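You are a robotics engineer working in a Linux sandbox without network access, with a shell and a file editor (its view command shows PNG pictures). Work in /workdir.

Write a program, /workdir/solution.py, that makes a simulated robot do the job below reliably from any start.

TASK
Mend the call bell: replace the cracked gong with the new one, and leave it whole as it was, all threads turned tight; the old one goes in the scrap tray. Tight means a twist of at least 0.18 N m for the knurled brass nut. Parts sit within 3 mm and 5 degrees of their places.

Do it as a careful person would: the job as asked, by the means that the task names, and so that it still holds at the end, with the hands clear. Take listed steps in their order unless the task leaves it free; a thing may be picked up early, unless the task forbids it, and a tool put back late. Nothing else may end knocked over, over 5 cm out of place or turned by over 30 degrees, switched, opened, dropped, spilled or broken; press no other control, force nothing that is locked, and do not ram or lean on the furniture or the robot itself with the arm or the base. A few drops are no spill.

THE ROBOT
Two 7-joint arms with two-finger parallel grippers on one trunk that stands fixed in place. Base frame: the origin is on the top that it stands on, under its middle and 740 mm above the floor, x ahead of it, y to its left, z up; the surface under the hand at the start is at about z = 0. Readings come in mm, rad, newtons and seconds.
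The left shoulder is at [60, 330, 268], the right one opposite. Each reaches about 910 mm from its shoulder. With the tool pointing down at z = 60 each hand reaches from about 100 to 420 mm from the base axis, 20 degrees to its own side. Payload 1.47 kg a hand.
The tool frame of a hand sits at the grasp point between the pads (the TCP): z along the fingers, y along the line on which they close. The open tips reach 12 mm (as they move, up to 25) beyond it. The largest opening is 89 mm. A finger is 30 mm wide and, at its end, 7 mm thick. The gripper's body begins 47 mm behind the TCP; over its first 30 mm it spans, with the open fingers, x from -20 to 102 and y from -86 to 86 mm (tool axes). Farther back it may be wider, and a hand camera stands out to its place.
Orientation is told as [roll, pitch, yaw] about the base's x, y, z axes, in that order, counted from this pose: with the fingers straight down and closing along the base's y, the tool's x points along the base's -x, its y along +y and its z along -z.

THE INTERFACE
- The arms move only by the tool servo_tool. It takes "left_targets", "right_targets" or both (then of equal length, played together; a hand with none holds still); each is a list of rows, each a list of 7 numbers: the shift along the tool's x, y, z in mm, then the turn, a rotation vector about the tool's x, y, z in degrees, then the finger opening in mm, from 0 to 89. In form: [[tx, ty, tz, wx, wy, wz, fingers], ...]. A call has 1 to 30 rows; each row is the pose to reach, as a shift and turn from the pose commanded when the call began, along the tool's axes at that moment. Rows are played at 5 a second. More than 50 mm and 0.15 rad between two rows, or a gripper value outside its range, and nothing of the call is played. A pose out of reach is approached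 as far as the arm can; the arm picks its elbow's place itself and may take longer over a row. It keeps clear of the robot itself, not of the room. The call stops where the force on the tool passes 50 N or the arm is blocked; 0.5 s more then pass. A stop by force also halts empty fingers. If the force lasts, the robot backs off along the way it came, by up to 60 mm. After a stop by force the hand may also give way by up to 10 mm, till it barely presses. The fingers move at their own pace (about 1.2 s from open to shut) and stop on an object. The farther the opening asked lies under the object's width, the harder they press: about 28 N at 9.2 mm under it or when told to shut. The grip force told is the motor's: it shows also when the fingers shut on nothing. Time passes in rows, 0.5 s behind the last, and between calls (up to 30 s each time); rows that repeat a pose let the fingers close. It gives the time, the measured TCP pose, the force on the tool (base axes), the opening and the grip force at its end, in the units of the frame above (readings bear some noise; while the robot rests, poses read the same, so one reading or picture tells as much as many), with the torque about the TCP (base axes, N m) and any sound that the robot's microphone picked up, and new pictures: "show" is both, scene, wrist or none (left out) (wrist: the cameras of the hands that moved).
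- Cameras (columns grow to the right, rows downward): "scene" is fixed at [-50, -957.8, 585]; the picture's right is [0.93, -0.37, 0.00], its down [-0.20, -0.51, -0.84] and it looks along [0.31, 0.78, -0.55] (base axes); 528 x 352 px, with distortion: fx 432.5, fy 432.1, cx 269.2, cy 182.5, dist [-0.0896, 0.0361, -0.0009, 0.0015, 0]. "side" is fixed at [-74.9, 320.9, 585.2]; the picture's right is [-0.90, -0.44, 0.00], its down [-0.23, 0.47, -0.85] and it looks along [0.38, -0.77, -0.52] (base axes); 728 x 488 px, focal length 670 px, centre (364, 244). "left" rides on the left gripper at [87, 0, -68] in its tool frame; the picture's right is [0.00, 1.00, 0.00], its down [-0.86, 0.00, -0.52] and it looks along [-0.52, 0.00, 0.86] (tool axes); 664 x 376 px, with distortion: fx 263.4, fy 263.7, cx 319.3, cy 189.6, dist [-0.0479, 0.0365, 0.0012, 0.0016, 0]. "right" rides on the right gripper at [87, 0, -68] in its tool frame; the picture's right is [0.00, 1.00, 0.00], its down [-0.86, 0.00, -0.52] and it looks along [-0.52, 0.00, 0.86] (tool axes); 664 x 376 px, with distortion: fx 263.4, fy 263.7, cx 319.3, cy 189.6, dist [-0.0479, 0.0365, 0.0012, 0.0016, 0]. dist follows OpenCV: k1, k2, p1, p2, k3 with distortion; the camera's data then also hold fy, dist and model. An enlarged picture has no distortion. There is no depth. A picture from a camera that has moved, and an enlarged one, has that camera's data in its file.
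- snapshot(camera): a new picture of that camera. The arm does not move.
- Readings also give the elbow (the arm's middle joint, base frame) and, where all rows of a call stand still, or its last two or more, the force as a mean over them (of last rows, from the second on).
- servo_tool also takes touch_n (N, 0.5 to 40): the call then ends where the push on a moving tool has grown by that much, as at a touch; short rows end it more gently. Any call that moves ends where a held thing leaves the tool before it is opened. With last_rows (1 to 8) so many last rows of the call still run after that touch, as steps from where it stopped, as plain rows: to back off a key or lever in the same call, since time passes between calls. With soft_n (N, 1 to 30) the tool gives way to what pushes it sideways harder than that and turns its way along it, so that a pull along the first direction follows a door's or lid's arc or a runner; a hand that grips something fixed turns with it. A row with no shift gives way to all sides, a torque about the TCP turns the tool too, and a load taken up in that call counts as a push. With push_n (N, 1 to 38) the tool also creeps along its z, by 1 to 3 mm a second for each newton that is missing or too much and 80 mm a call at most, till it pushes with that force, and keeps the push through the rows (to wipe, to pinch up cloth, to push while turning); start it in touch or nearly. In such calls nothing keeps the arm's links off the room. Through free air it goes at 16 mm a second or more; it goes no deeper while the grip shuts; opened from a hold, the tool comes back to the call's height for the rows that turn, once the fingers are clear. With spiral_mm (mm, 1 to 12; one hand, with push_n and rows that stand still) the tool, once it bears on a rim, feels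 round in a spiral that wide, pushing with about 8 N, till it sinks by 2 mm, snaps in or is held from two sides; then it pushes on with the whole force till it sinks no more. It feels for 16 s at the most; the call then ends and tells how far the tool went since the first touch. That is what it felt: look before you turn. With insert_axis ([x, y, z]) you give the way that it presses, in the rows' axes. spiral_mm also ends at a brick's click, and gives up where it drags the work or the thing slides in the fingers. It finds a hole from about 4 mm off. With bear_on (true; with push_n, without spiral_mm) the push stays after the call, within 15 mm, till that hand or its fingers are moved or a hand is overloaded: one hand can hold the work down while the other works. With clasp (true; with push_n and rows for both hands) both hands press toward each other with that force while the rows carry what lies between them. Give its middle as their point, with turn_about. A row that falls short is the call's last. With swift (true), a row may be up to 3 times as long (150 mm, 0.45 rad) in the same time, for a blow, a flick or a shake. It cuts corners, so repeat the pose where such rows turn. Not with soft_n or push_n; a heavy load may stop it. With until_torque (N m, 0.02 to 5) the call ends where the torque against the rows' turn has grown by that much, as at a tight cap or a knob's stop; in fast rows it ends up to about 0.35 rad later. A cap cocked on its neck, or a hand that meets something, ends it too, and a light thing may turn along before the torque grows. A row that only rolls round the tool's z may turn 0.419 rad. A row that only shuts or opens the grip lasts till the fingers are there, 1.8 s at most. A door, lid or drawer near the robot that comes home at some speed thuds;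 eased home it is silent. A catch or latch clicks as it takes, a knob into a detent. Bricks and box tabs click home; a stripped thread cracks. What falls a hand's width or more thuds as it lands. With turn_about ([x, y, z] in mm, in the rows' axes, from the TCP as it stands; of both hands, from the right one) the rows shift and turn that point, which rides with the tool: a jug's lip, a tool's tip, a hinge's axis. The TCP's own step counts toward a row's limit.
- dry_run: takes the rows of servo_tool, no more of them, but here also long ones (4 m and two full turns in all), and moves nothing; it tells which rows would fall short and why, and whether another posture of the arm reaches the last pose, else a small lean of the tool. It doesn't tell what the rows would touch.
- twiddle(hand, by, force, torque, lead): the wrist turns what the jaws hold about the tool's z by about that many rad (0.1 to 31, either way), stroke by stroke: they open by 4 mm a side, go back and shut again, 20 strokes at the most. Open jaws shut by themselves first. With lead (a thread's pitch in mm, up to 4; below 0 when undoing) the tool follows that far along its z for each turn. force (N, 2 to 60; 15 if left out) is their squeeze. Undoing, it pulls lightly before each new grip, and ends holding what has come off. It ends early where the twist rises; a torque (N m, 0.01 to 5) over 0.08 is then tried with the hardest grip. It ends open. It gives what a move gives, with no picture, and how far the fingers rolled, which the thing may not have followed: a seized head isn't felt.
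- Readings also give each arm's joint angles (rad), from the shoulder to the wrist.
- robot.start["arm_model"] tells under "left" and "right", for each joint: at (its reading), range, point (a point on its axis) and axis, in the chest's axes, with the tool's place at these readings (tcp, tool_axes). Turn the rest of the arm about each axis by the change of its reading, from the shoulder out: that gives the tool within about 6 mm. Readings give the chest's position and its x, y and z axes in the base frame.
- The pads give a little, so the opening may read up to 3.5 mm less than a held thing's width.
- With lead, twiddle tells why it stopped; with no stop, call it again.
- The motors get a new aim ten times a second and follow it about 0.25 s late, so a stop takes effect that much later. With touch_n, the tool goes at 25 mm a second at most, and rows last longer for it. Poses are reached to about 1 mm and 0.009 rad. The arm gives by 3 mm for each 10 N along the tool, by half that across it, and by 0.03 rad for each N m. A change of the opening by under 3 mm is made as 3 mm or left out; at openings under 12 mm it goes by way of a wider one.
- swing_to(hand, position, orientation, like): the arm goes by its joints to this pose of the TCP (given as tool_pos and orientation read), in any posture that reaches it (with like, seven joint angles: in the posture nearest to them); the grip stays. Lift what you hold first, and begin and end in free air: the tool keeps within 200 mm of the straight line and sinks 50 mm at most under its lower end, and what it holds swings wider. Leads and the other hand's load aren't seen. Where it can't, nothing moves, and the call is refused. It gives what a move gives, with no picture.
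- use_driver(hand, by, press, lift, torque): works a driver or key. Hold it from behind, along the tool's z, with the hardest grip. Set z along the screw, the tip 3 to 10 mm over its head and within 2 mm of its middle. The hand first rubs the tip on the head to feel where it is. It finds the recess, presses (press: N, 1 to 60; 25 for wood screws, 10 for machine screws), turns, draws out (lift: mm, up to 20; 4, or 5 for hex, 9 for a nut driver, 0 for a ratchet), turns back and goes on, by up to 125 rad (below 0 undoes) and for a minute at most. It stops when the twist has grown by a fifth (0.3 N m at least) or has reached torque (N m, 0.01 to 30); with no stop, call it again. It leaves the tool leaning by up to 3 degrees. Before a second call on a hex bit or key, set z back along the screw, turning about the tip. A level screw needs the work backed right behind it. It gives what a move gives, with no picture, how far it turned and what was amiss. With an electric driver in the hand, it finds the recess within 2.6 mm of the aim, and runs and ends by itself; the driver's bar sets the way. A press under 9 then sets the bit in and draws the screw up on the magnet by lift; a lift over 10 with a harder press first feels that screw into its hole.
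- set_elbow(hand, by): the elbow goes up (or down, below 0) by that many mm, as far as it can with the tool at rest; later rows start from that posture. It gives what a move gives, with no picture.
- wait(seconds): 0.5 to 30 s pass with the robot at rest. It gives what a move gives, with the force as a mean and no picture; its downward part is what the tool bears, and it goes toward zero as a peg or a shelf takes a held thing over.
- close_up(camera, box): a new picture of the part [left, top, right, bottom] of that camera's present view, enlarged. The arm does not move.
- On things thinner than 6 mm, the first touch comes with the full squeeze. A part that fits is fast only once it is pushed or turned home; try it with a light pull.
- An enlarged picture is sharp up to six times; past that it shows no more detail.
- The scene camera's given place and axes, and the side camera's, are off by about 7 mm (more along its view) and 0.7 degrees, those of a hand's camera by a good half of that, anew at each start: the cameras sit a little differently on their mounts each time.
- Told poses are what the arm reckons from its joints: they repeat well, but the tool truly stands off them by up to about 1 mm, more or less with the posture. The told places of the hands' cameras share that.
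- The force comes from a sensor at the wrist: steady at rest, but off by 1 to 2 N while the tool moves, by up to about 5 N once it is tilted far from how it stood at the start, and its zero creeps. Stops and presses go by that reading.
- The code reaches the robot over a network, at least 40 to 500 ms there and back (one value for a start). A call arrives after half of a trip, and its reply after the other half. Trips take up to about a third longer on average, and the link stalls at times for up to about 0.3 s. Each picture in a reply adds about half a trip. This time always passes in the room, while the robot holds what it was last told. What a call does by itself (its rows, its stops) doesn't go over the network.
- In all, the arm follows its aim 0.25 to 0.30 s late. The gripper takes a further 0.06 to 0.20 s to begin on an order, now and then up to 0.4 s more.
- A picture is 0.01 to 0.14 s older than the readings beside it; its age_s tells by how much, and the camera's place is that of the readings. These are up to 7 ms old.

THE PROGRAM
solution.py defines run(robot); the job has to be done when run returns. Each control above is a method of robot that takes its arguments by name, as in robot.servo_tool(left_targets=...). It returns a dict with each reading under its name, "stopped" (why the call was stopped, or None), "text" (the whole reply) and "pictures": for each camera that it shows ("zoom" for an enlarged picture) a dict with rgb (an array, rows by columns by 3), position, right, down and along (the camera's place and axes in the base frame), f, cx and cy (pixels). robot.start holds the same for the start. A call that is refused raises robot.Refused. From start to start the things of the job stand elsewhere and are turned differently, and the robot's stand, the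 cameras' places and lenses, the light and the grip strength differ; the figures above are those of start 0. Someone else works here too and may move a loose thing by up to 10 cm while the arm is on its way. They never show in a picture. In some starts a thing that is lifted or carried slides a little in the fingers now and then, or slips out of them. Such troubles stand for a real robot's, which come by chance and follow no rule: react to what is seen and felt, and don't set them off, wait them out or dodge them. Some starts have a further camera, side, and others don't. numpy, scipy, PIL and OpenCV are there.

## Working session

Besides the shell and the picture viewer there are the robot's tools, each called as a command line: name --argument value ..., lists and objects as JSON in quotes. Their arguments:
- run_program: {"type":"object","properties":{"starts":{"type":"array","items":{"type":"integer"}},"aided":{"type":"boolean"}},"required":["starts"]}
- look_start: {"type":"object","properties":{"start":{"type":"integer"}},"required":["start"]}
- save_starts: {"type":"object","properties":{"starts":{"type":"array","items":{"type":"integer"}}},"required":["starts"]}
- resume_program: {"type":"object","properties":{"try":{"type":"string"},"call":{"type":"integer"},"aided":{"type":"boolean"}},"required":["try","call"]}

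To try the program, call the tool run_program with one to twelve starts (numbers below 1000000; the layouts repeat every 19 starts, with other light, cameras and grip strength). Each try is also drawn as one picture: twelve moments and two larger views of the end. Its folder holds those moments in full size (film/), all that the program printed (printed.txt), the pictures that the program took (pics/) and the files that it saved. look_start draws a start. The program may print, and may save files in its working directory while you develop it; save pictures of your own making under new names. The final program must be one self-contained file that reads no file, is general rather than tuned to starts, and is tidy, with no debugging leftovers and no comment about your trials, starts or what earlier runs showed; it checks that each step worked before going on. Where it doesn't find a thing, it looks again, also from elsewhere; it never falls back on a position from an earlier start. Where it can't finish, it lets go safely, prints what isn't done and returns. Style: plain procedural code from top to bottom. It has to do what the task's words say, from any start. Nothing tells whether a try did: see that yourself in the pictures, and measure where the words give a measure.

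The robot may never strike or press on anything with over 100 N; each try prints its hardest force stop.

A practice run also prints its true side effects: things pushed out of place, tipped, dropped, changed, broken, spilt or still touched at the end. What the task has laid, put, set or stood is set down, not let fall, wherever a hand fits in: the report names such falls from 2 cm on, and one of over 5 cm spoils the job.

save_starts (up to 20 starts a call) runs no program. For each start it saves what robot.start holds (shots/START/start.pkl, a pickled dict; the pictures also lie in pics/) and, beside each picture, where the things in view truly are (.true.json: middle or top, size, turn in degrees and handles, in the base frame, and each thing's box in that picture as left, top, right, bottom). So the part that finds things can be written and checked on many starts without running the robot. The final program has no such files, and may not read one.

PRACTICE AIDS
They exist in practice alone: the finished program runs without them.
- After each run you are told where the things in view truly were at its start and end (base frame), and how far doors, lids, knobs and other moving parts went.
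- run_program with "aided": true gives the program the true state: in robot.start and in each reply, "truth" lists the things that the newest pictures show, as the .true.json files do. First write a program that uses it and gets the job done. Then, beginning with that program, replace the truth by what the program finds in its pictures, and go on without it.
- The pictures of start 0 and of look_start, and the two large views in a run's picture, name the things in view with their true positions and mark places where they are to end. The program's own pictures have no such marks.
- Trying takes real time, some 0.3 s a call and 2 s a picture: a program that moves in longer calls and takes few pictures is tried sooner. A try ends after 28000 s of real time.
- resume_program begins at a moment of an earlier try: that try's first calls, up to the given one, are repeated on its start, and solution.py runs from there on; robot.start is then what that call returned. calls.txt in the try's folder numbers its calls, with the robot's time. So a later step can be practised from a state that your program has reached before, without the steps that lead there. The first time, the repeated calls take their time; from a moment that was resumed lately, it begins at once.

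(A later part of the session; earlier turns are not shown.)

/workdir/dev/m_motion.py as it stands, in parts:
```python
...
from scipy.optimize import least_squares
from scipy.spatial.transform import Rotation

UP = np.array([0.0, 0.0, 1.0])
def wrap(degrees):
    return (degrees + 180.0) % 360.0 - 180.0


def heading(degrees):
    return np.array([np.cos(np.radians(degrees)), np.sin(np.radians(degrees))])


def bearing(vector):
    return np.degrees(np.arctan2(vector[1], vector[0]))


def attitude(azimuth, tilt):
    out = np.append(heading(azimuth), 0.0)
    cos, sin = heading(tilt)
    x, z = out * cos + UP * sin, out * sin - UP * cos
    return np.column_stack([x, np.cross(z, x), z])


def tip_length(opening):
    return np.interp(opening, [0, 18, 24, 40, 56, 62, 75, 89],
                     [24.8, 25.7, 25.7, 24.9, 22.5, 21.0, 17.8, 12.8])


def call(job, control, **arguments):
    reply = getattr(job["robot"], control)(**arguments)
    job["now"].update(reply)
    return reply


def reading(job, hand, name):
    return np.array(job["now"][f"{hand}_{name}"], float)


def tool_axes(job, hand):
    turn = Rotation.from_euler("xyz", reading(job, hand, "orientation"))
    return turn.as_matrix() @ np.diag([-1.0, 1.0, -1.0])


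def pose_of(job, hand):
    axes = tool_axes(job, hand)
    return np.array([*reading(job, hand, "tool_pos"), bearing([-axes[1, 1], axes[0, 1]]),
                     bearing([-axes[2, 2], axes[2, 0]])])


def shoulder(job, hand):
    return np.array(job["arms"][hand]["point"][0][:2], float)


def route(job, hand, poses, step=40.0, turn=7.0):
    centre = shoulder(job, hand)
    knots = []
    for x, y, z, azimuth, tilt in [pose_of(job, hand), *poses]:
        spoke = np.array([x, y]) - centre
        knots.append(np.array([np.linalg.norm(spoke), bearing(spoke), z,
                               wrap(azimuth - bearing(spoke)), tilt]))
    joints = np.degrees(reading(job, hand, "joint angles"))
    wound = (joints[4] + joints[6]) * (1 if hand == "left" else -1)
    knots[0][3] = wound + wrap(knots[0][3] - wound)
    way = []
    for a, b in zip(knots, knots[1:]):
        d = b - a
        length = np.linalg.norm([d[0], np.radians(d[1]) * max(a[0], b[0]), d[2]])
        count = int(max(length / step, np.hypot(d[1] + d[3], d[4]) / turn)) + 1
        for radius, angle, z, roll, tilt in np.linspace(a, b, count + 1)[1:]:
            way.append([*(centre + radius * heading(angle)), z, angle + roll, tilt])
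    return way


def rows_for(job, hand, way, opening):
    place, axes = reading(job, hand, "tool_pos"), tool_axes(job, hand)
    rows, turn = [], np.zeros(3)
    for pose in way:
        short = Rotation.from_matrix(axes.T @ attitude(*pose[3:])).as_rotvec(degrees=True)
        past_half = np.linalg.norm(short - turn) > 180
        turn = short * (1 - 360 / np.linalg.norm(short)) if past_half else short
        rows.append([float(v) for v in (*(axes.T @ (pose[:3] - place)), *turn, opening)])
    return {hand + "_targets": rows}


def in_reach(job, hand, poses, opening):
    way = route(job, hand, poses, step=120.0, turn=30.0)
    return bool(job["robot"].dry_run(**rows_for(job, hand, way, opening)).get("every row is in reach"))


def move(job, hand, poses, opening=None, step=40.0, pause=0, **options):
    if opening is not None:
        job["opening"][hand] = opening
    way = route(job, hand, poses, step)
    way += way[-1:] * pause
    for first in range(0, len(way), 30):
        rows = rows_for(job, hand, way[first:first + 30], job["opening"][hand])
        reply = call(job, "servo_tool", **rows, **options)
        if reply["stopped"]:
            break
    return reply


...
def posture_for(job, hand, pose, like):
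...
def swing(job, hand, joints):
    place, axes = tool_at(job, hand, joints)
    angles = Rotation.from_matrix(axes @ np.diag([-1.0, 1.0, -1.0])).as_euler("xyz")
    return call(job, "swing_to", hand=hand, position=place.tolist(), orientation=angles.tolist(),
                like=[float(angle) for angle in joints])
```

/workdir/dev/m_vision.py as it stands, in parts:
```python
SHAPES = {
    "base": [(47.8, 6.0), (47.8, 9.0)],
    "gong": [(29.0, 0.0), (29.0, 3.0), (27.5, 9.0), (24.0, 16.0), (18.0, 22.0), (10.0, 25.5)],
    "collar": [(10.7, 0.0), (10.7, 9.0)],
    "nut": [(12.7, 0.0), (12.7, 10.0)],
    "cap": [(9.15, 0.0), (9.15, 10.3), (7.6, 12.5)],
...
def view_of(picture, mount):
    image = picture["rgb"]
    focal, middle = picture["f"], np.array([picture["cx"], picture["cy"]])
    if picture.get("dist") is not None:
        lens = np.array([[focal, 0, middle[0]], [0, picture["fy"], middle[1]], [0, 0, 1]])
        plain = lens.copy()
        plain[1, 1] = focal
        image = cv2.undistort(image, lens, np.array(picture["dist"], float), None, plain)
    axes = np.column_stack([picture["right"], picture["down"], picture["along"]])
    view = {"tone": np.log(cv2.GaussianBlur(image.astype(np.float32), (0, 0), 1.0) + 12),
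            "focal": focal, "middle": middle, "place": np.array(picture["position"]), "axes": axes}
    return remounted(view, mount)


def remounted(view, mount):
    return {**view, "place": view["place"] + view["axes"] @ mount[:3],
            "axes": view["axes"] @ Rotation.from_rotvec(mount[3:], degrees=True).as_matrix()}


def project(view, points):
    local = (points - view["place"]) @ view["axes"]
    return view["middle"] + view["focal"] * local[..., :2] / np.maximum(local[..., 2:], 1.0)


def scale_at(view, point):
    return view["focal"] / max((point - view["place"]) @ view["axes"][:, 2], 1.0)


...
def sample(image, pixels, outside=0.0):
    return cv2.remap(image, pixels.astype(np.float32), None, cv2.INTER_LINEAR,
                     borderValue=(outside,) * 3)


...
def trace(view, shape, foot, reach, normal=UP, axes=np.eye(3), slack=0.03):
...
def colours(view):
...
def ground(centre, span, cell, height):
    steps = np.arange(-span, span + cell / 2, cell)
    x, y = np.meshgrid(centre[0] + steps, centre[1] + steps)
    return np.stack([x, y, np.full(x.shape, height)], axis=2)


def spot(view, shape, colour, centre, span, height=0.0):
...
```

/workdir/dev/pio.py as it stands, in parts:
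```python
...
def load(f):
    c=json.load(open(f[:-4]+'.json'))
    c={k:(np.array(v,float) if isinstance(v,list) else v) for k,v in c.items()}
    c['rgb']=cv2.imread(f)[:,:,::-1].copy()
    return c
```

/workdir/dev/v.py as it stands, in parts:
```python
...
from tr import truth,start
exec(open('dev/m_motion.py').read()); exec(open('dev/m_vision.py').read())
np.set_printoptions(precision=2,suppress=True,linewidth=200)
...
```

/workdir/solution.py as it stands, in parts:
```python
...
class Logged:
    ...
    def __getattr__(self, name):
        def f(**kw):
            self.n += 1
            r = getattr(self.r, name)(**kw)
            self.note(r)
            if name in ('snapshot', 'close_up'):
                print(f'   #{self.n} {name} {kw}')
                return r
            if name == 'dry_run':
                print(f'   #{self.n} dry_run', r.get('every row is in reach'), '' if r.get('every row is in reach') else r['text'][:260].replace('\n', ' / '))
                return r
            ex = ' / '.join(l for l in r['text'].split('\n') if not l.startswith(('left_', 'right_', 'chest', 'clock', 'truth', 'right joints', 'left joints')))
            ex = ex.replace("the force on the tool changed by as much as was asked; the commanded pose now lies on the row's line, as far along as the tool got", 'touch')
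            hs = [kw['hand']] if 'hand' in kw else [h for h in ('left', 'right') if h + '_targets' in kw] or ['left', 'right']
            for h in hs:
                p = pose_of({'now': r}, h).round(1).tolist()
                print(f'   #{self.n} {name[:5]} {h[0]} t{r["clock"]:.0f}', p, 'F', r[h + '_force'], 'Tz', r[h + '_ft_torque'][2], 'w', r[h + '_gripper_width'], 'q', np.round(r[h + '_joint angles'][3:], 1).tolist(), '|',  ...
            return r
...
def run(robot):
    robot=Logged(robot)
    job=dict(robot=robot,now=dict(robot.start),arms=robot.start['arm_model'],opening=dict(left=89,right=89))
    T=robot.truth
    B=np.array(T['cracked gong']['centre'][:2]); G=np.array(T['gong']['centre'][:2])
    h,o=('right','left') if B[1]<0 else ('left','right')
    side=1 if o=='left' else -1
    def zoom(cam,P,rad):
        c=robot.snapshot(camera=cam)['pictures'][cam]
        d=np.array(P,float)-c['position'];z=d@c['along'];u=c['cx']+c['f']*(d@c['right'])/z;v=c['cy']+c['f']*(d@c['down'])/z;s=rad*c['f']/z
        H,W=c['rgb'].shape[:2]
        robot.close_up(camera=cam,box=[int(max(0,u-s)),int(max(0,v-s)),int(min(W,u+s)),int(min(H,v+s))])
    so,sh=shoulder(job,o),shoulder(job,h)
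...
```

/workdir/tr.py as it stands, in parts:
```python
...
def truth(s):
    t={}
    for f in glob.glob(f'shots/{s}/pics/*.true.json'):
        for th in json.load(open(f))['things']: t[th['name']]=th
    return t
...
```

View /workdir/pics/m.png

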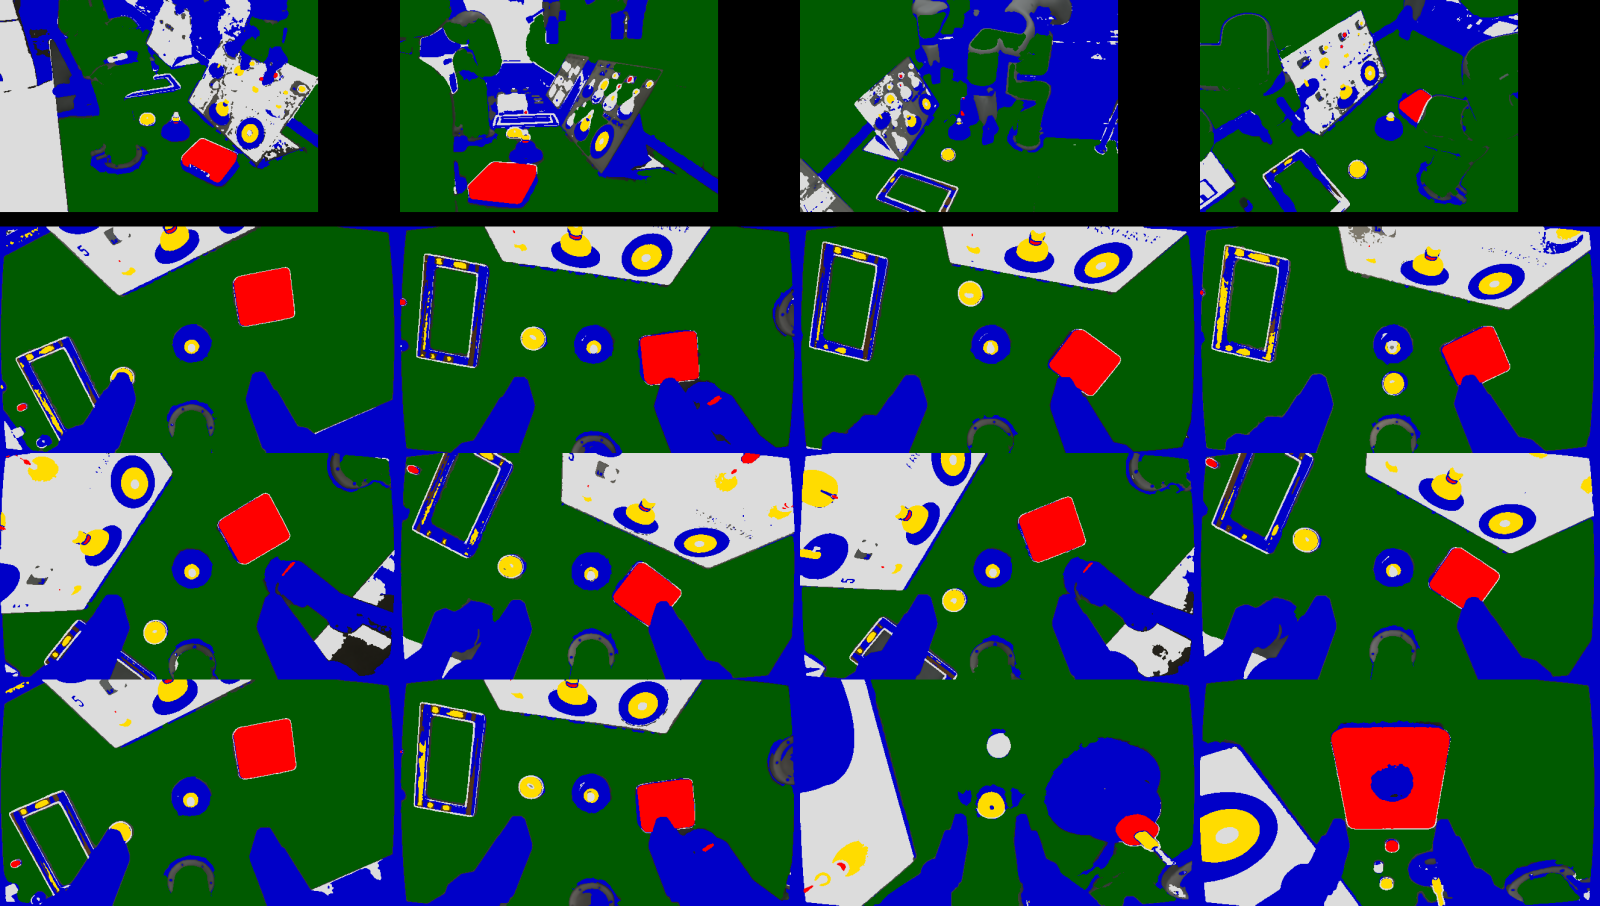

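```bash
cd /workdir && python3 - <<'E'
s=open('dev/m_vision.py').read()
s=s.replace('''        image = cv2.undistort(image, lens, np.array(picture["dist"], float), None, plain)
''','''        maps = cv2.initUndistortRectifyMap(lens, np.array(picture["dist"], float), None, plain,
                                           image.shape[1::-1], cv2.CV_32FC1)
        image = cv2.remap(image, *maps, cv2.INTER_LINEAR, borderMode=cv2.BORDER_REPLICATE)
''')
s+='''

def spot_bell(views, centre, span):
    found = []
    for view in views:
        masks = colours(view)
        to_nut = ndimage.distance_transform_edt(~(masks["brass"] | masks["red"])).astype(np.float32)
        for score, place in spot(view, "base", "dark", centre, span)[:6]:
            nut = np.append(place, 58.0)
            gap = sample(to_nut, project(view, nut)[None, None], 1e3)[0, 0] / scale_at(view, nut)
            found.append((score * (1.0 if gap < 15 else 0.3), place, id(view)))
    votes = [sum(max([score ** 2 for score, other, source in found
                      if source == id(view) and np.linalg.norm(other - place) < 45], default=0)
                 for view in views) + 0.01 * own for own, place, _ in found]
    return found[np.argmax(votes)][1] if max(votes, default=0) > 0.15 else None


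def spot_tray(view, centre, span):
    points = ground(centre, span, 1.5, 30.0)
    red = sample(colours(view)["red"].astype(np.float32), project(view, points)) > 0.5
    blobs, count = ndimage.label(ndimage.binary_opening(red, iterations=2))
    for label in range(1, count + 1):
        box = cv2.minAreaRect(points[blobs == label][:, :2].astype(np.float32))
        filled = np.sum(blobs == label) * 1.5 ** 2 / max(box[1][0] * box[1][1], 1.0)
        if min(box[1]) > 105 and max(box[1]) < 165 and filled > 0.6:
            return cv2.boxPoints(box).astype(float)
    return None
'''
open('dev/m_vision.py','w').write(s)
E
cat > dev/m_job.py <<'E'


PARTS = {
    "cap": dict(shape="cap", colour="cream", seat=70.6, width=18.0, opening=36.0),
    "nut": dict(shape="nut", colour="brass", seat=56.0, width=25.3, opening=42.0),
    "collar": dict(shape="collar", colour="red", seat=47.0, width=21.3, opening=38.0),
    "cracked gong": dict(shape="gong", colour="dark", seat=21.0, width=57.7, opening=74.0),
    "new gong": dict(shape="gong", colour="brass", seat=21.0, width=57.7, opening=74.0),
}
PLUNGER_TOP = 79.0
TRAVEL_Z = 130.0
HOLD_TILT, HOLD_OPENING = 67.0, 66.0


def need(condition, trouble):
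    if not condition:
        raise RuntimeError(trouble)


def go(job, hand, poses, opening=None, **options):
    reply = move(job, hand, poses, opening, **options)
    need(not reply["stopped"], f"the {hand} hand was stopped: {reply['stopped']}")
    need(np.linalg.norm(reading(job, hand, "tool_pos") - poses[-1][:3]) < 6,
         f"the {hand} hand fell short of its aim")


def settle(job, hand, pose):
    for _ in range(5):
        off = np.linalg.norm(reading(job, hand, "tool_pos") - pose[:3])
        skew = Rotation.from_matrix(tool_axes(job, hand).T @ attitude(*pose[3:])).magnitude()
        if off < 0.35 and skew < 0.005:
            return
        go(job, hand, [pose], pause=1)


def nudge(job, hand, shift=(0, 0, 0), roll=0.0, rows=1, pause=2, **options):
    last = np.array([*(tool_axes(job, hand).T @ shift), 0, 0, roll])
    shares = [(row + 1) / rows for row in range(rows)] + [1.0] * pause
    targets = [[*(share * last).tolist(), float(job["opening"][hand])] for share in shares]
    return call(job, "servo_tool", **{hand + "_targets": targets}, **options)


def set_fingers(job, hand, opening):
    job["opening"][hand] = opening
    nudge(job, hand, pause=1)
    return float(reading(job, hand, "gripper_width"))


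def raised(pose, height):
    return np.array([pose[0], pose[1], max(pose[2], height), pose[3], pose[4]])


def way_to(job, pose):
    return [raised(pose_of(job, job["worker"]), TRAVEL_Z), raised(pose, TRAVEL_Z), np.array(pose)]


def rest_pose(job, hand, angle):
    return np.array([*(shoulder(job, hand) + 235 * heading(angle)), 340, angle, 0])


def outward(hand):
    return 1 if hand == "left" else -1


def make_room(job, place):
    hand = job["holder"]
    if job["way back"] or np.linalg.norm(pose_of(job, hand)[:2] - place[:2]) > 215:
        return
    angle = bearing(pose_of(job, hand)[:2] - shoulder(job, hand))
    while np.linalg.norm(rest_pose(job, hand, angle)[:2] - place[:2]) < 220:
        angle += 5 * outward(hand)
    go(job, hand, [rest_pose(job, hand, angle)])


def travel(job, pose, opening=None):
    make_room(job, pose)
    go(job, job["worker"], way_to(job, pose), opening, pause=2)


def wide_view(job):
    hand = job["worker"]
    return view_of(job["robot"].snapshot(camera=hand)["pictures"][hand], job["mount"])


def close_view(job, point, radius):
    hand, start = job["worker"], {"now": job["robot"].start}
    view = view_of(start["now"]["pictures"][hand], job["mount"])
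    in_tool = (point - reading(job, hand, "tool_pos")) @ tool_axes(job, hand)
    as_at_start = reading(start, hand, "tool_pos") + tool_axes(start, hand) @ in_tool
    size = np.array(view["tone"].shape[1::-1])
    half = np.clip(radius * scale_at(view, as_at_start), 32, size[1] / 2)
    middle = np.clip(project(view, as_at_start), half, size - half)
    box = [int(v) for v in (*(middle - half), *(middle + half))]
    return view_of(job["robot"].close_up(camera=hand, box=box)["pictures"]["zoom"], job["mount"])


def views_around(job, place):
    centre = shoulder(job, job["worker"])
    angle = bearing(place[:2] - centre)
    over = centre + np.clip(np.linalg.norm(place[:2] - centre), 210, 330) * heading(angle)
    for height, roll, tilt in ((320, 0, 25), (280, -110, 0), (280, 110, 0)):
        travel(job, [*over, height, angle + roll * outward(job["worker"]), tilt])
        yield wide_view(job)


def hand_points(opening):
    half, tip = opening / 2, tip_length(opening)
    boxes = [(-15, 15, half, half + 7, tip - 16, tip), (-15, 15, half, half + 14, tip - 45, tip - 16),
             (-15, 15, half, half + 42, -70, tip - 48), (-22, 22, 0, 50, -85, -47),
             (-37, 37, 0, 50, -150, -88), (-58, -30, 0, 20, -130, -87), (40, 102, 0, 14, -92, -55),
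             (-45, 45, 0, 45, -290, -160)]
    points = np.vstack([
        np.stack(np.meshgrid(*[np.linspace(low, high, int((high - low) / 13) + 2)
                               for low, high in np.reshape(box, (3, 2))]), axis=3).reshape(-1, 3)
        for box in boxes])
    return np.vstack([points, points * [1, -1, 1]])


def solid(shape, foot):
    ring = heading(np.arange(0, 360, 8.0)).T
    return np.vstack([np.column_stack([radius * ring, np.full(len(ring), height)])
                      for radius, height in SHAPES[shape]]) + foot


def obstacles(job, but=None, extra=()):
    corners = job["tray"]
    rim = np.linspace(corners, np.roll(corners, 1, axis=0), 30).reshape(-1, 2)
    points = [job["clutter"], *extra]
    points += [np.column_stack([rim, np.full(len(rim), z)]) for z in (2, 10, 20, 30)]
    points += [solid(PARTS[name]["shape"], foot) for name, foot in job["at"].items() if name != but]
    if but != "bell":
        points.append(solid("base", np.append(job["bell"], 0)))
        points += [solid(part["shape"], np.append(job["bell"], part["seat"])) for part in PARTS.values()]
    return cKDTree(np.vstack(points))


def clearance(tree, points, pose):
    return tree.query(pose[:3] + points @ attitude(*pose[3:]).T, distance_upper_bound=30)[0].clip(0, 30).min()


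def map_clutter(job, views):
    points = ground(job["bell"], 380, 5.0, 0.0)
    bare = np.any([sample(colours(view)["table"].astype(np.float32), project(view, points)) > 0.5
                   for view in views], axis=0)
    flat = points[..., :2]
    bare |= np.linalg.norm(flat - job["bell"], axis=2) < 62
    bare |= np.linalg.norm(flat - job["at"]["new gong"][:2], axis=2) < 42
    middle = job["tray"].mean(axis=0)
    sides = np.diff(job["tray"][:3], axis=0)
    bare |= np.all(np.abs((flat - middle) @ sides.T) < 0.62 * np.sum(sides ** 2, axis=1), axis=2)
    depth = 5.0 * ndimage.distance_transform_edt(~bare)
    return np.vstack([points[~bare & (5 + 1.5 * depth >= z)] + z * UP for z in range(2, 200, 10)])


def find_bell(job):
    robot = job["robot"]
    views = [view_of(picture, job["mount"]) for picture in robot.start["pictures"].values()]
    for hand in ("left", "right"):
        pose = pose_of(job, hand)
        rest = rest_pose(job, hand, bearing(pose[:2] - shoulder(job, hand)))
        go(job, hand, [raised(pose, 340), rest + [0, 0, 0, 0, 20]], 89, pause=1)
        views.append(view_of(robot.snapshot(camera=hand)["pictures"][hand], job["mount"]))
        go(job, hand, [rest], HOLD_OPENING)
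    place = spot_bell(views, [300, 0], 750)
    if place is None:
        views += [view_of(robot.snapshot(camera=name)["pictures"][name], job["mount"])
                  for name in robot.start["pictures"]]
        place = spot_bell(views, [300, 0], 750)
    need(place is not None, "the bell is not in sight")
    job["bell"] = place
    job["worker"], job["holder"] = ("right", "left") if place[1] < 0 else ("left", "right")


def survey(job):
    hand, wide, close = job["worker"], [], []
    job["mount"] = np.zeros(6)
    job["opening"][hand] = 89

    def note(view):
        place = spot_bell([view], job["bell"], 160)
        need(place is not None, "the bell is not in sight")
        job["bell"] = place
        close.append(close_view(job, np.append(place, 25.0), 68))

    for view in views_around(job, job["bell"]):
        wide.append(view)
        note(view)
    angle = bearing(job["bell"] - shoulder(job, hand))
    for roll in (120, 0, -120):
        travel(job, [*job["bell"], 140, angle + roll * outward(hand), 0])
        note(wide_view(job))
    job["mount"], job["bell"] = calibrate(close, job["bell"])
    wide = [remounted(view, job["mount"]) for view in wide]
    gongs = [peak for view in wide for peak in spot(view, "gong", "brass", job["bell"], 400)]
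    trays = [spot_tray(view, job["bell"], 420) for view in wide]
    trays = [tray for tray in trays if tray is not None]
    need(gongs, "the new gong is not in sight")
    need(trays, "the scrap tray is not in sight")
    job["at"]["new gong"] = np.append(max(gongs, key=lambda peak: peak[0])[1], 0.0)
    job["tray"] = trays[0]
    job["clutter"] = map_clutter(job, wide)
    print("SURVEY", job["mount"].round(2), job["bell"].round(2), job["at"], job["tray"].mean(axis=0))  # DEV


def calibrate(views, bell):
    spread = np.array([3, 3, 4, 0.3, 0.3, 0.3])
    centres = [project(view, trace(view, "base", [*bell, 0], 18, slack=0.06)["foot"]) for view in views]

    def centre_misfit(x):
        foot = np.append(x[6:], 0)
        return np.concatenate([x[:6] / spread] + [
            2 * (project(remounted(view, x[:6]), foot) - centre) / scale_at(view, foot)
            for view, centre in zip(views, centres)])

    def edge_misfit(x):
        misfits = [x[:6] / spread]
        for view, height, seen in traces:
            foot = np.append(x[6:], height)
            gaps = project(remounted(view, x[:6]), foot + seen["points"]) - seen["edges"]
            misfits.append(1.25 * np.sum(gaps * seen["normals"], axis=1) / scale_at(view, foot))
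        return np.concatenate(misfits)

    x = least_squares(centre_misfit, np.append(np.zeros(6), bell)).x
    for _ in range(3):
        traces = [(view, height, trace(remounted(view, x[:6]), shape, [*x[6:], height], 1.5))
                  for view in views for shape, height in (("base", 0.0), ("cap", 71.0))]
        traces = [entry for entry in traces if entry[2]["share"] > 0.4]
        need(len(traces) >= len(views), "the bell's outline is unclear")
        fit = least_squares(edge_misfit, x)
        x = fit.x
    print("CALIB", np.std(fit.fun[6:]) / 1.25, [round(e[2]["share"], 2) for e in traces])  # DEV
    need(np.std(fit.fun[6:]) < 0.8, "the views of the bell disagree")
    return x[:6], x[6:]


def check_bell(job, share=0.5):
    view = close_view(job, np.append(job["bell"], 30.0), 68)
    seen = trace(view, "base", [*job["bell"], 0], 9)
    print("BELL", seen["foot"].round(2), round(seen["share"], 2), round(seen["swell"], 2))  # DEV
    if seen["share"] >= share:
        job["bell"] = seen["foot"][:2]
    return seen["share"] >= share


def hover_over_bell(job, opening=None):
    for _ in range(3):
        travel(job, [*job["bell"], TRAVEL_Z, job["azimuth"], 0], opening)
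        if check_bell(job):
            return
        place = spot_bell([wide_view(job)], job["bell"], 160)
        if place is None:
            place = spot_bell(list(views_around(job, job["bell"])), job["bell"], 250)
        need(place is not None, "the bell is not in sight")
        job["bell"] = place
    need(False, "the bell's outline is unclear")


def holding_pose(job, azimuth, back, height):
    axes = attitude(azimuth, HOLD_TILT)
    corner = np.append(job["bell"] - back * heading(azimuth), height)
    return np.array([*(corner + axes @ [15, 0, -tip_length(HOLD_OPENING)]), azimuth, HOLD_TILT])


def choose_azimuth(job):
    hand = job["holder"]
    tree, points = obstacles(job, but="bell"), hand_points(HOLD_OPENING)
    angle = bearing(job["bell"] - shoulder(job, hand))

    def merit(skew):
        azimuth = angle - skew * outward(hand)
        room = min(clearance(tree, points, holding_pose(job, azimuth, back, height))
                   for back, height in ((10, 11), (20, 11), (50, 35)))
        print("   skew", skew, round(room, 1), end=";")  # DEV
        return min(room, 14) - 0.1 * abs(skew - 27)

    job["azimuth"] = angle - max([*range(18, 57, 3), *range(-18, -34, -3)], key=merit) * outward(hand)
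    print("AZ", job["azimuth"], angle)  # DEV


def hold_base(job, back, force):
    worker, hand = job["worker"], job["holder"]
    hover_over_bell(job, 40)
    choose_azimuth(job)
    azimuth = job["azimuth"]
    travel(job, [*(job["bell"] + 60 * heading(azimuth)), 200, azimuth, 0], 80)
    if not job["way back"]:
        angle = bearing(job["bell"] - shoulder(job, hand))
        side = np.sign(wrap(angle - azimuth)) * outward(hand)
        like = np.array([-outward(hand) * np.radians(angle), 0.3, 0, 2.2, 2.4 * side, 0.7, -2.6 * side])
        low = posture_for(job, hand, holding_pose(job, azimuth, 60, 100), like)
        for joints in ([low[0], -0.6, 0, 2.8, 0, 0.3, 0], [low[0], -0.6, 0, 2.8, low[4], 0.3, low[6]], low):
            job["way back"].append(reading(job, hand, "joint angles"))
            need(not swing(job, hand, joints)["stopped"], "the holding arm was stopped")
    need(check_bell(job, 0.3), "the bell has moved")
    go(job, hand, [holding_pose(job, azimuth, 50, 55)], HOLD_OPENING, step=15)
    go(job, hand, [holding_pose(job, azimuth, 45, 35), holding_pose(job, azimuth, back, 22)],
       step=5, pause=2, touch_n=6)
    idle = reading(job, hand, "force")
    target = holding_pose(job, azimuth, back, 4)
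    touched = move(job, hand, [target], step=1.5, touch_n=3)["stopped"]
    need(touched and pose_of(job, hand)[2] - target[2] < 13, "the holding hand missed the base")
    for _ in range(9):
        push = reading(job, hand, "force") - idle
        if abs(push[2] - force) < 1.5 and np.linalg.norm(push[:2]) < 3:
            break
        job["opening"][hand] = float(reading(job, hand, "gripper_width"))
        nudge(job, hand, [*(0.2 * push[:2]), np.clip(0.6 * (push[2] - force), -5, 5)])
    need(reading(job, hand, "force")[2] - idle[2] > 0.6 * force, "the base is not held down")


def release_base(job):
    worker, hand = job["worker"], job["holder"]
    if not job["way back"]:
        return
    azimuth = job["azimuth"]
    travel(job, [*(job["bell"] + 60 * heading(azimuth)), 200, azimuth, 0])
    pose = pose_of(job, hand)
    if pose[2] < 110:
        back = np.array([*(-heading(pose[3])), 0, 0, 0])
        move(job, hand, [raised(pose, pose[2] + 30)], HOLD_OPENING + 6, step=5)
        move(job, hand, [raised(pose + 35 * back, 70), raised(pose + 45 * back, 122)], step=15)
    while job["way back"]:
        need(not swing(job, hand, job["way back"][-1])["stopped"], "the holding arm was stopped")
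        job["way back"].pop()
    job["opening"][hand] = HOLD_OPENING


def grasp_pose(name, foot, azimuth, tilt):
    along = -np.clip(0.75 * tilt, -9, 9)
    height = 2.2 + (15 - abs(along)) * abs(heading(tilt)[1]) * 0.8
    pad = np.array([along, 0, tip_length(PARTS[name]["width"])])
    return np.array([*(foot + height * UP - attitude(azimuth, tilt) @ pad), azimuth, tilt])


def best_reachable(job, options, opening):
    hand = job["worker"]
    centre = shoulder(job, hand)
    tested = 0
    for merit, pose in sorted(options, key=lambda option: -option[0]):
        wrist = pose[:2] - 250 * attitude(*pose[3:])[:2, 2]
        if np.linalg.norm(wrist - centre) < 212 or abs(wrap(pose[3] - bearing(pose[:2] - centre))) > 165:
            continue
        make_room(job, pose)
        if in_reach(job, hand, way_to(job, pose), opening):
            print("CHOSE", round(merit, 1), pose.round(1))  # DEV
            return pose
        tested += 1
        need(tested < 40, "the place is out of reach")
    need(False, "there is no room for the hand")


def examine(job, name, view, around, span):
    part = PARTS[name]
    for score, place in spot(view, part["shape"], part["colour"], around, span)[:3]:
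        foot = np.append(place, 0.0)
        radius = SHAPES[part["shape"]][0][0]
        seen = trace(close_view(job, foot + 7 * UP, radius + 16), part["shape"], foot, 9)
        print("SEEN", name, round(float(score), 2), seen["foot"].round(2), round(seen["share"], 2), round(seen["swell"], 2))  # DEV
        if seen["share"] > 0.55 and abs(seen["swell"]) < 0.9:
            job["at"][name] = seen["foot"]
            return True
    return False


def search(job, name):
    for around in (job["at"].get(name, job["bell"]), job["bell"], job["tray"].mean(axis=0)):
        for view in views_around(job, around):
            if examine(job, name, view, around, 330):
                return True
    return False


def close_on(job, name, foot):
    hand, part = job["worker"], PARTS[name]
    width = set_fingers(job, hand, 0)
    need(abs(width - part["width"]) < 2, f"the fingers did not close on the {name}")
    offset = (foot - reading(job, hand, "tool_pos")) @ tool_axes(job, hand)
    job["held"] = dict(name=name, foot=offset * [1, 0, 1], tilt=round(pose_of(job, hand)[4] / 4) * 4)
    job["at"].pop(name, None)
    print("HELD", offset.round(2))  # DEV


def pick_up(job, name):
    hand, part = job["worker"], PARTS[name]
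    job["opening"][hand] = part["opening"]
    need(name in job["at"] or search(job, name), f"the {name} is not in sight")
    points = hand_points(part["opening"])
    for _ in range(4):
        foot, tree = job["at"][name], obstacles(job, but=name)
        options = []
        for turn in range(-180, 180, 15):
            for tilt in (0, -8, 8, -16, 16, -24, 24):
                pose = grasp_pose(name, foot, job["azimuth"] + turn, tilt)
                room = clearance(tree, points, pose)
                if room > 3:
                    options.append((min(room, 15) - 0.02 * abs(turn) - 0.4 * abs(tilt), pose))
        pose = best_reachable(job, options, part["opening"])
        travel(job, raised(pose, TRAVEL_Z))
        need(examine(job, name, wide_view(job), foot, 130) or search(job, name),
             f"the {name} is not in sight")
        if np.linalg.norm(job["at"][name] - foot) < 10:
            break
    pose = grasp_pose(name, job["at"][name], *pose[3:])
    travel(job, raised(pose, pose[2] + 40))
    go(job, hand, [pose], step=5, pause=2, touch_n=4)
    for _ in range(3):
        foot = job["at"][name]
        view = close_view(job, foot + 7 * UP, part["width"] / 2 + 12)
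        seen = trace(view, part["shape"], foot, 4)
        print("NEAR", name, seen["foot"].round(2), round(seen["share"], 2), round(seen["swell"], 2))  # DEV
        need(seen["share"] > 0.5, f"the {name} is no longer between the fingers")
        job["at"][name] = seen["foot"]
        pose = grasp_pose(name, seen["foot"], *pose[3:])
        if np.linalg.norm(pose[:3] - reading(job, hand, "tool_pos")) < 0.5:
            break
        settle(job, hand, pose)
    close_on(job, name, job["at"][name])
    look_in_hand(job)  # DEV
    go(job, hand, [raised(pose, pose[2] + 15)], step=8)


def look_in_hand(job):
    hand, held = job["worker"], job["held"]
    part = PARTS[held["name"]]
    place, axes = reading(job, hand, "tool_pos"), tool_axes(job, hand)
    foot = place + axes @ held["foot"]
    seen = trace(close_view(job, foot + 7 * UP, part["width"] / 2 + 14), part["shape"], foot, 2)
    print("INHAND", held["name"], ((seen["foot"] - foot) @ axes).round(2), round(seen["share"], 2), round(seen["swell"], 2))  # DEV
    return seen


def placing_pose(job, foot, azimuth):
    held = job["held"]
    return np.array([*(foot - attitude(azimuth, held["tilt"]) @ held["foot"]), azimuth, held["tilt"]])


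def let_go(job):
    hand, name = job["worker"], job["held"]["name"]
    foot = reading(job, hand, "tool_pos") + tool_axes(job, hand) @ job["held"]["foot"]
    set_fingers(job, hand, PARTS[name]["opening"] - 3)
    job["held"] = None
    pose = pose_of(job, hand)
    go(job, hand, [raised(pose, pose[2] + 30), raised(pose, TRAVEL_Z)], step=20, pause=1)
    return foot


def set_down(job, pose, floor):
    hand, name = job["worker"], job["held"]["name"]
    travel(job, raised(pose, pose[2] + 45))
    move(job, hand, [raised(pose, pose[2] + 12)], step=5, touch_n=3)
    touched = job["now"]["stopped"] or move(job, hand, [pose - [0, 0, 7, 0, 0]], step=1.2, touch_n=2)["stopped"]
    need(touched and pose_of(job, hand)[2] - pose[2] < 10, f"the {name} came down on something else")
    job["at"][name] = np.append(let_go(job)[:2], floor)


def park(job):
    held = job["held"]
    name, part = held["name"], PARTS[held["name"]]
    lane = holding_pose(job, job["azimuth"], 15, 12)
    tree = obstacles(job, extra=[lane[:3] + hand_points(HOLD_OPENING) @ attitude(*lane[3:]).T])
    points = np.vstack([hand_points(part["opening"]), solid(part["shape"], 0) * [1, 1, -1] + held["foot"]])
    options = []
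    for distance in range(85, 180, 15):
        for angle in range(0, 360, 10):
            for turn in (0, -30, 30):
                foot = np.append(job["bell"] + distance * heading(angle), 0)
                pose = placing_pose(job, foot, job["azimuth"] + turn)
                room = clearance(tree, points, pose)
                if room > 8:
                    options.append((min(room, 26) - 0.08 * distance - 0.1 * abs(turn), pose))
    set_down(job, best_reachable(job, options, 0), 0.0)
    need(examine(job, name, wide_view(job), job["at"].pop(name), 60), f"the {name} is not where it was set")


def grip_on_bell(job, name, turn=0.0, rise=0.0):
    hand, part = job["worker"], PARTS[name]
    hover_over_bell(job, part["opening"])
    for _ in range(2):
        foot = np.append(job["bell"], part["seat"] + rise)
        pose = grasp_pose(name, foot, job["azimuth"] + turn, 0)
        go(job, hand, [raised(pose, pose_of(job, hand)[2]), pose], step=5, pause=2, touch_n=5)
        need(check_bell(job, 0.25), "the bell has moved")
        if np.linalg.norm(job["bell"] - foot[:2]) < 1:
            break
    settle(job, hand, pose)
    idle = reading(job, hand, "force"), reading(job, hand, "ft_torque")[2]
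    close_on(job, name, foot)
    return idle


def lift_off(job):
    hand = job["worker"]
    go(job, hand, [raised(pose_of(job, hand), PLUNGER_TOP + 34)], step=5, touch_n=6)


def pull_cap(job):
    hand = job["worker"]
    hold_base(job, 10, 18)
    idle, _ = grip_on_bell(job, "cap")
    for _ in range(10):
        nudge(job, hand, 2 * UP, rows=2)
        if pose_of(job, hand)[2] > 108:
            break
    need(reading(job, hand, "gripper_width") > 15, "the fingers slid off the cap")
    need(idle[2] - reading(job, hand, "force")[2] < 4, "the cap does not come off")
    park(job)


def loosen_nut(job):
    hand = job["worker"]
    for _ in range(4):
        _, idle = grip_on_bell(job, "nut", -18)
        job["held"] = None
        for _ in range(6):
            nudge(job, hand, roll=-6, rows=2)
        twist = abs(reading(job, hand, "ft_torque")[2] - idle)
        set_fingers(job, hand, PARTS["nut"]["opening"])
        if twist < 0.07:
            return
    need(False, "the nut does not come loose")


def unscrew_nut(job):
    hand = job["worker"]
    grip_on_bell(job, "nut")
    held, job["held"] = job["held"], None
    for _ in range(8):
        reply = call(job, "twiddle", hand=hand, by=-31, force=25, lead=-1.25)
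        if "come off" in (reply["stopped"] or ""):
            break
    need("come off" in (reply["stopped"] or ""), "the nut does not come off")
    job["held"] = held
    lift_off(job)
    park(job)


def take_collar(job):
    grip_on_bell(job, "collar")
    lift_off(job)
    park(job)


def find_tray(job):
    middle = job["tray"].mean(axis=0)
    angle = bearing(middle - shoulder(job, job["worker"]))
    travel(job, [*middle, 190, angle, 20])
    tray = spot_tray(wide_view(job), middle, 220)
    print("TRAY", tray)  # DEV
    need(tray is not None, "the scrap tray is not in sight")
    job["tray"] = tray


def scrap_gong(job):
    job["opening"][job["worker"]] = 89
    find_tray(job)
    grip_on_bell(job, "cracked gong")
    lift_off(job)
    tree, points = obstacles(job), hand_points(PARTS["cracked gong"]["opening"])
    foot = np.append(job["tray"].mean(axis=0), 4.0)
    poses = [placing_pose(job, foot, job["azimuth"] + turn) for turn in range(-180, 180, 15)]
    options = [(min(clearance(tree, points, pose), 12) - 0.02 * abs(pose[3] - job["azimuth"]), pose)
               for pose in poses]
    set_down(job, best_reachable(job, options, 0), 4.0)


def thread_on(job, name, height):
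    hand = job["worker"]
    pick_up(job, name)
    travel(job, placing_pose(job, np.append(job["bell"], PLUNGER_TOP + 14), job["azimuth"]))
    need(check_bell(job, 0.35), "the bell has moved")
    look_in_hand(job)
    settle(job, hand, placing_pose(job, np.append(job["bell"], PLUNGER_TOP + 3), job["azimuth"]))
    check_bell(job, 0.35)  # DEV
    target = placing_pose(job, np.append(job["bell"], height), job["azimuth"])
    for _ in range(3):
        drop = pose_of(job, hand)[2] - target[2]
        nudge(job, hand, -(drop + 4) * UP, rows=min(int(drop / 1.5) + 3, 30), pause=0, touch_n=4)
        print("LANDED", name, round(pose_of(job, hand)[2] - target[2], 2), (pose_of(job, hand) - target)[:2].round(2))  # DEV
        if pose_of(job, hand)[2] - target[2] < 1.3:
            return
    need(False, f"the {name} does not go down the post")


def fit_loose(job, name):
    thread_on(job, name, PARTS[name]["seat"])
    let_go(job)


def screw_nut(job):
    hand = job["worker"]
    thread_on(job, "nut", 63.3)
    job["held"] = None
    for _ in range(7):
        reply = call(job, "twiddle", hand=hand, by=31, force=25, lead=1.25, torque=0.08)
        if reply["stopped"]:
            break
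    set_fingers(job, hand, PARTS["nut"]["opening"])
    need(reply["stopped"], "the nut does not run down")


def tighten_nut(job):
    hand = job["worker"]
    hold_base(job, 20, 11)
    best = 0.0
    for _ in range(3):
        _, idle = grip_on_bell(job, "nut", 20)
        job["held"] = None
        for _ in range(13):
            nudge(job, hand, roll=3, rows=2)
            best = max(best, abs(reading(job, hand, "ft_torque")[2] - idle))
            if best > 0.275:
                break
        print("TWIST", best)  # DEV
        set_fingers(job, hand, PARTS["nut"]["opening"])
        if best > 0.275:
            break
    release_base(job)
    need(best > 0.2, "the nut is not tight")


def fit_cap(job):
    hand = job["worker"]
    thread_on(job, "cap", 71.8)
    let_go(job)
    hover_over_bell(job, 0)
    go(job, hand, [[*job["bell"], 115, job["azimuth"], 0]], pause=5)
    idle = reading(job, hand, "force")
    nudge(job, hand, -9 * UP, rows=9, pause=0, touch_n=4)
    for _ in range(12):
        push = reading(job, hand, "force") - idle
        if "snap" in job["now"]["text"] or push[2] > 38:
            break
        nudge(job, hand, [*(0.12 * push[:2]), -1.5], rows=2)
    need("snap" in job["now"]["text"], "the cap does not snap home")
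    nudge(job, hand, 20 * UP, rows=3)
    hover_over_bell(job, 40)


def run(robot):
    job = {"robot": robot, "now": dict(robot.start), "arms": robot.start["arm_model"],
           "opening": {"left": 89, "right": 89}, "mount": np.zeros(6), "at": {}, "held": None,
           "way back": []}
    steps = [(find_bell,), (survey,), (choose_azimuth,), (pull_cap,), (loosen_nut,), (release_base,),
             (unscrew_nut,), (take_collar,), (scrap_gong,), (fit_loose, "new gong"), (fit_loose, "collar"),
             (screw_nut,), (tighten_nut,), (fit_cap,)]
    for index, (step, *arguments) in enumerate(steps):
        if dev_step(job, index, step, arguments): continue  # DEV
        for attempt in range(3):
            try:
                step(job, *arguments)
                break
            except RuntimeError as trouble:
                print("TROUBLE", trouble)
                dev_trouble(job)  # DEV
                if job["held"] or "no longer between" not in str(trouble) and "as much as was asked" not in str(trouble):
                    return
    hand = job["worker"]
    travel(job, rest_pose(job, hand, bearing(job["bell"] - shoulder(job, hand))))
    print("DONE")
E
sed -i 's/^from scipy.spatial.transform/from scipy.spatial import cKDTree\nfrom scipy.spatial.transform/' dev/m_motion.py
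cat > dev/log.py <<'E'


import builtins, pickle, os
_LOG = open('log.txt', 'w')
def print(*a, **k):
    builtins.print(*a, **k, file=_LOG, flush=True)
    if a and str(a[0]).startswith(('TROUBLE', 'DONE', 'Not', 'The bell', 'Trying')): builtins.print(*[str(x)[:150] for x in a])

class Logged:
    def __init__(self, robot):
        self.r = robot; self.start = robot.start; self.Refused = robot.Refused; self.n = 0; self.truth = {}
        self.note(robot.start)
    def note(self, r):
        T = r.get('truth')
        if T:
            T = T['things'] if isinstance(T, dict) else T
            new = {t['name']: (t['centre'], t['yaw'], t['tilt']) for t in T if t['name'] in ('gong','cracked gong','red collar','knurled brass nut','cream plunger cap','black bell base','scrap tray')}
            ch = {k: v for k, v in new.items() if self.truth.get(k) != v}
            if ch: print('      TRUE', '; '.join(f"{k.replace('knurled brass ','').replace('cream plunger ','').replace('black bell ','')} {[int(x) for x in v[0]]} y{v[1]:.0f} t{v[2]}" for k, v in ch.items()))
            self.truth.update(new)
    def __getattr__(self, name):
        def f(**kw):
            self.n += 1
            r = getattr(self.r, name)(**kw)
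            if name in ('snapshot', 'close_up'):
                print(f'   #{self.n} {name} {kw}')
                self.note(r)
                return r
            if name == 'dry_run':
                print(f'   #{self.n} dry_run', r.get('every row is in reach'), '' if r.get('every row is in reach') else r['text'][:160].replace('\n', ' / '))
                return r
            ex = ' / '.join(l for l in r['text'].split('\n') if not l.startswith(('left_', 'right_', 'chest', 'clock', 'truth', 'right joints', 'left joints')))
            ex = ex.replace("the force on the tool changed by as much as was asked; the commanded pose now lies on the row's line, as far along as the tool got", 'touch')
            hs = [kw['hand']] if 'hand' in kw else [h for h in ('left', 'right') if h + '_targets' in kw] or ['left', 'right']
            for h in hs:
                p = ' '.join('%.1f' % x for x in pose_of({'now': r}, h))
                print(f'   #{self.n} {name[:2]} {h[0]} t{r["clock"]:.0f}', p, 'F', *r[h + '_force'], 'Tz', r[h + '_ft_torque'][2], 'w', r[h + '_gripper_width'], 'g', round(r[h + '_grip_force']), '|', ex[:330])
            self.note(r)
            return r
        return f

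def dev_step(job, index, step, arguments):
    if RESUME and index < RESUME[1]: return True
    if RESUME and index == RESUME[1]:
        d = pickle.load(open(f'/workdir/{RESUME[0]}/job{index}.pkl', 'rb'))
        job['robot'].n = d.pop('n'); job['robot'].start = pickle.load(open(f'/workdir/{RESUME[0]}/start.pkl', 'rb'))
        job.update(d)
        call(job, 'wait', seconds=0.5)
    if not os.path.exists('start.pkl'): pickle.dump(job['robot'].start, open('start.pkl', 'wb'))
    pickle.dump({**{k: (v.astype(np.float32) if k == 'clutter' else v) for k, v in job.items() if k not in ('robot', 'now')}, 'n': job['robot'].n}, open(f'job{index}.pkl', 'wb'))
    print('STEP', index, step.__name__, *arguments, 'after call', job['robot'].n)
    return False

def dev_trouble(job):
    for c in ('scene', job.get('worker', 'right')): job['robot'].snapshot(camera=c)

_run = run
def run(robot):
    _run(Logged(robot))
E
cat > build.sh <<'E'
#!/bin/bash
# build.sh [run step]  -> dev solution ; build.sh final -> clean one
cd /workdir
SRC="dev/m_motion.py dev/m_vision.py dev/m_job.py"; [ -f dev/sol.py ] && SRC=dev/sol.py
if [ "$1" = final ]; then cat $SRC | grep -v '# DEV' > solution.py; else
cat $SRC dev/log.py > solution.py
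if [ -n "$1" ]; then echo "RESUME = ('$1', $2)" >> solution.py; else echo "RESUME = None" >> solution.py; fi; fi
python3 -m py_compile solution.py
E
chmod +x build.sh; ./build.sh
```

```text
(no output)
```

run_program --starts '[3]' --aided true

```text
start 3: the program ran to its end; ended at 132 s after 99 calls; force stops 0; side effects: cb base is still touched; cb button is still touched; picture: runs/024_start3/film.png
truly, at the start (base frame, mm): gong middle [293.0, -249.0, 13.0], turned -54.0 degrees; red collar middle [320.0, -380.0, 51.0], turned -90.0 degrees; knurled brass nut middle [320.0, -380.0, 61.0], turned -90.0 degrees; cream plunger cap middle [320.0, -380.0, 77.0], turned -90.0 degrees; cracked gong middle [320.0, -380.0, 34.0], turned -90.0 degrees; scrap top [270.0, -589.0, 4.0], turned -112.0 degrees; black bell base middle [320.0, -380.0, 40.0], turned -90.0 degrees; brown cover frame middle [350.0, -5.0, 5.0], turned -3.0 degrees; scrap tray middle [270.0, -589.0, 15.0], turned -112.0 degrees; red lens middle [360.0, 125.0, 6.0], turned -90.0 degrees; green fuse carrier middle [440.0, 150.0, 11.0], turned -91.0 degrees; call bell leaflet middle [591.0, -393.0, 133.0], turned -83.0 degrees; brown fan knob middle [245.0, 125.0, 7.0], turned -92.0 degrees
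truly, at the end (base frame, mm): gong middle [293.0, -249.0, 13.0], turned -54.0 degrees; red collar middle [320.0, -381.0, 51.0], turned -90.0 degrees; knurled brass nut middle [320.0, -381.0, 61.0], turned -90.0 degrees; cream plunger cap middle [320.0, -380.0, 87.0], turned -88.0 degrees; cracked gong middle [320.0, -381.0, 34.0], turned -90.0 degrees; scrap top [270.0, -589.0, 4.0], turned -112.0 degrees; black bell base middle [320.0, -381.0, 40.0], turned -90.0 degrees; scrap tray middle [270.0, -589.0, 15.0], turned -112.0 degrees; call bell leaflet middle [591.0, -393.0, 133.0], turned -83.0 degrees; brown cover frame middle [350.0, -5.0, 5.0], turned -3.0 degrees
TROUBLE the place is out of reach
```

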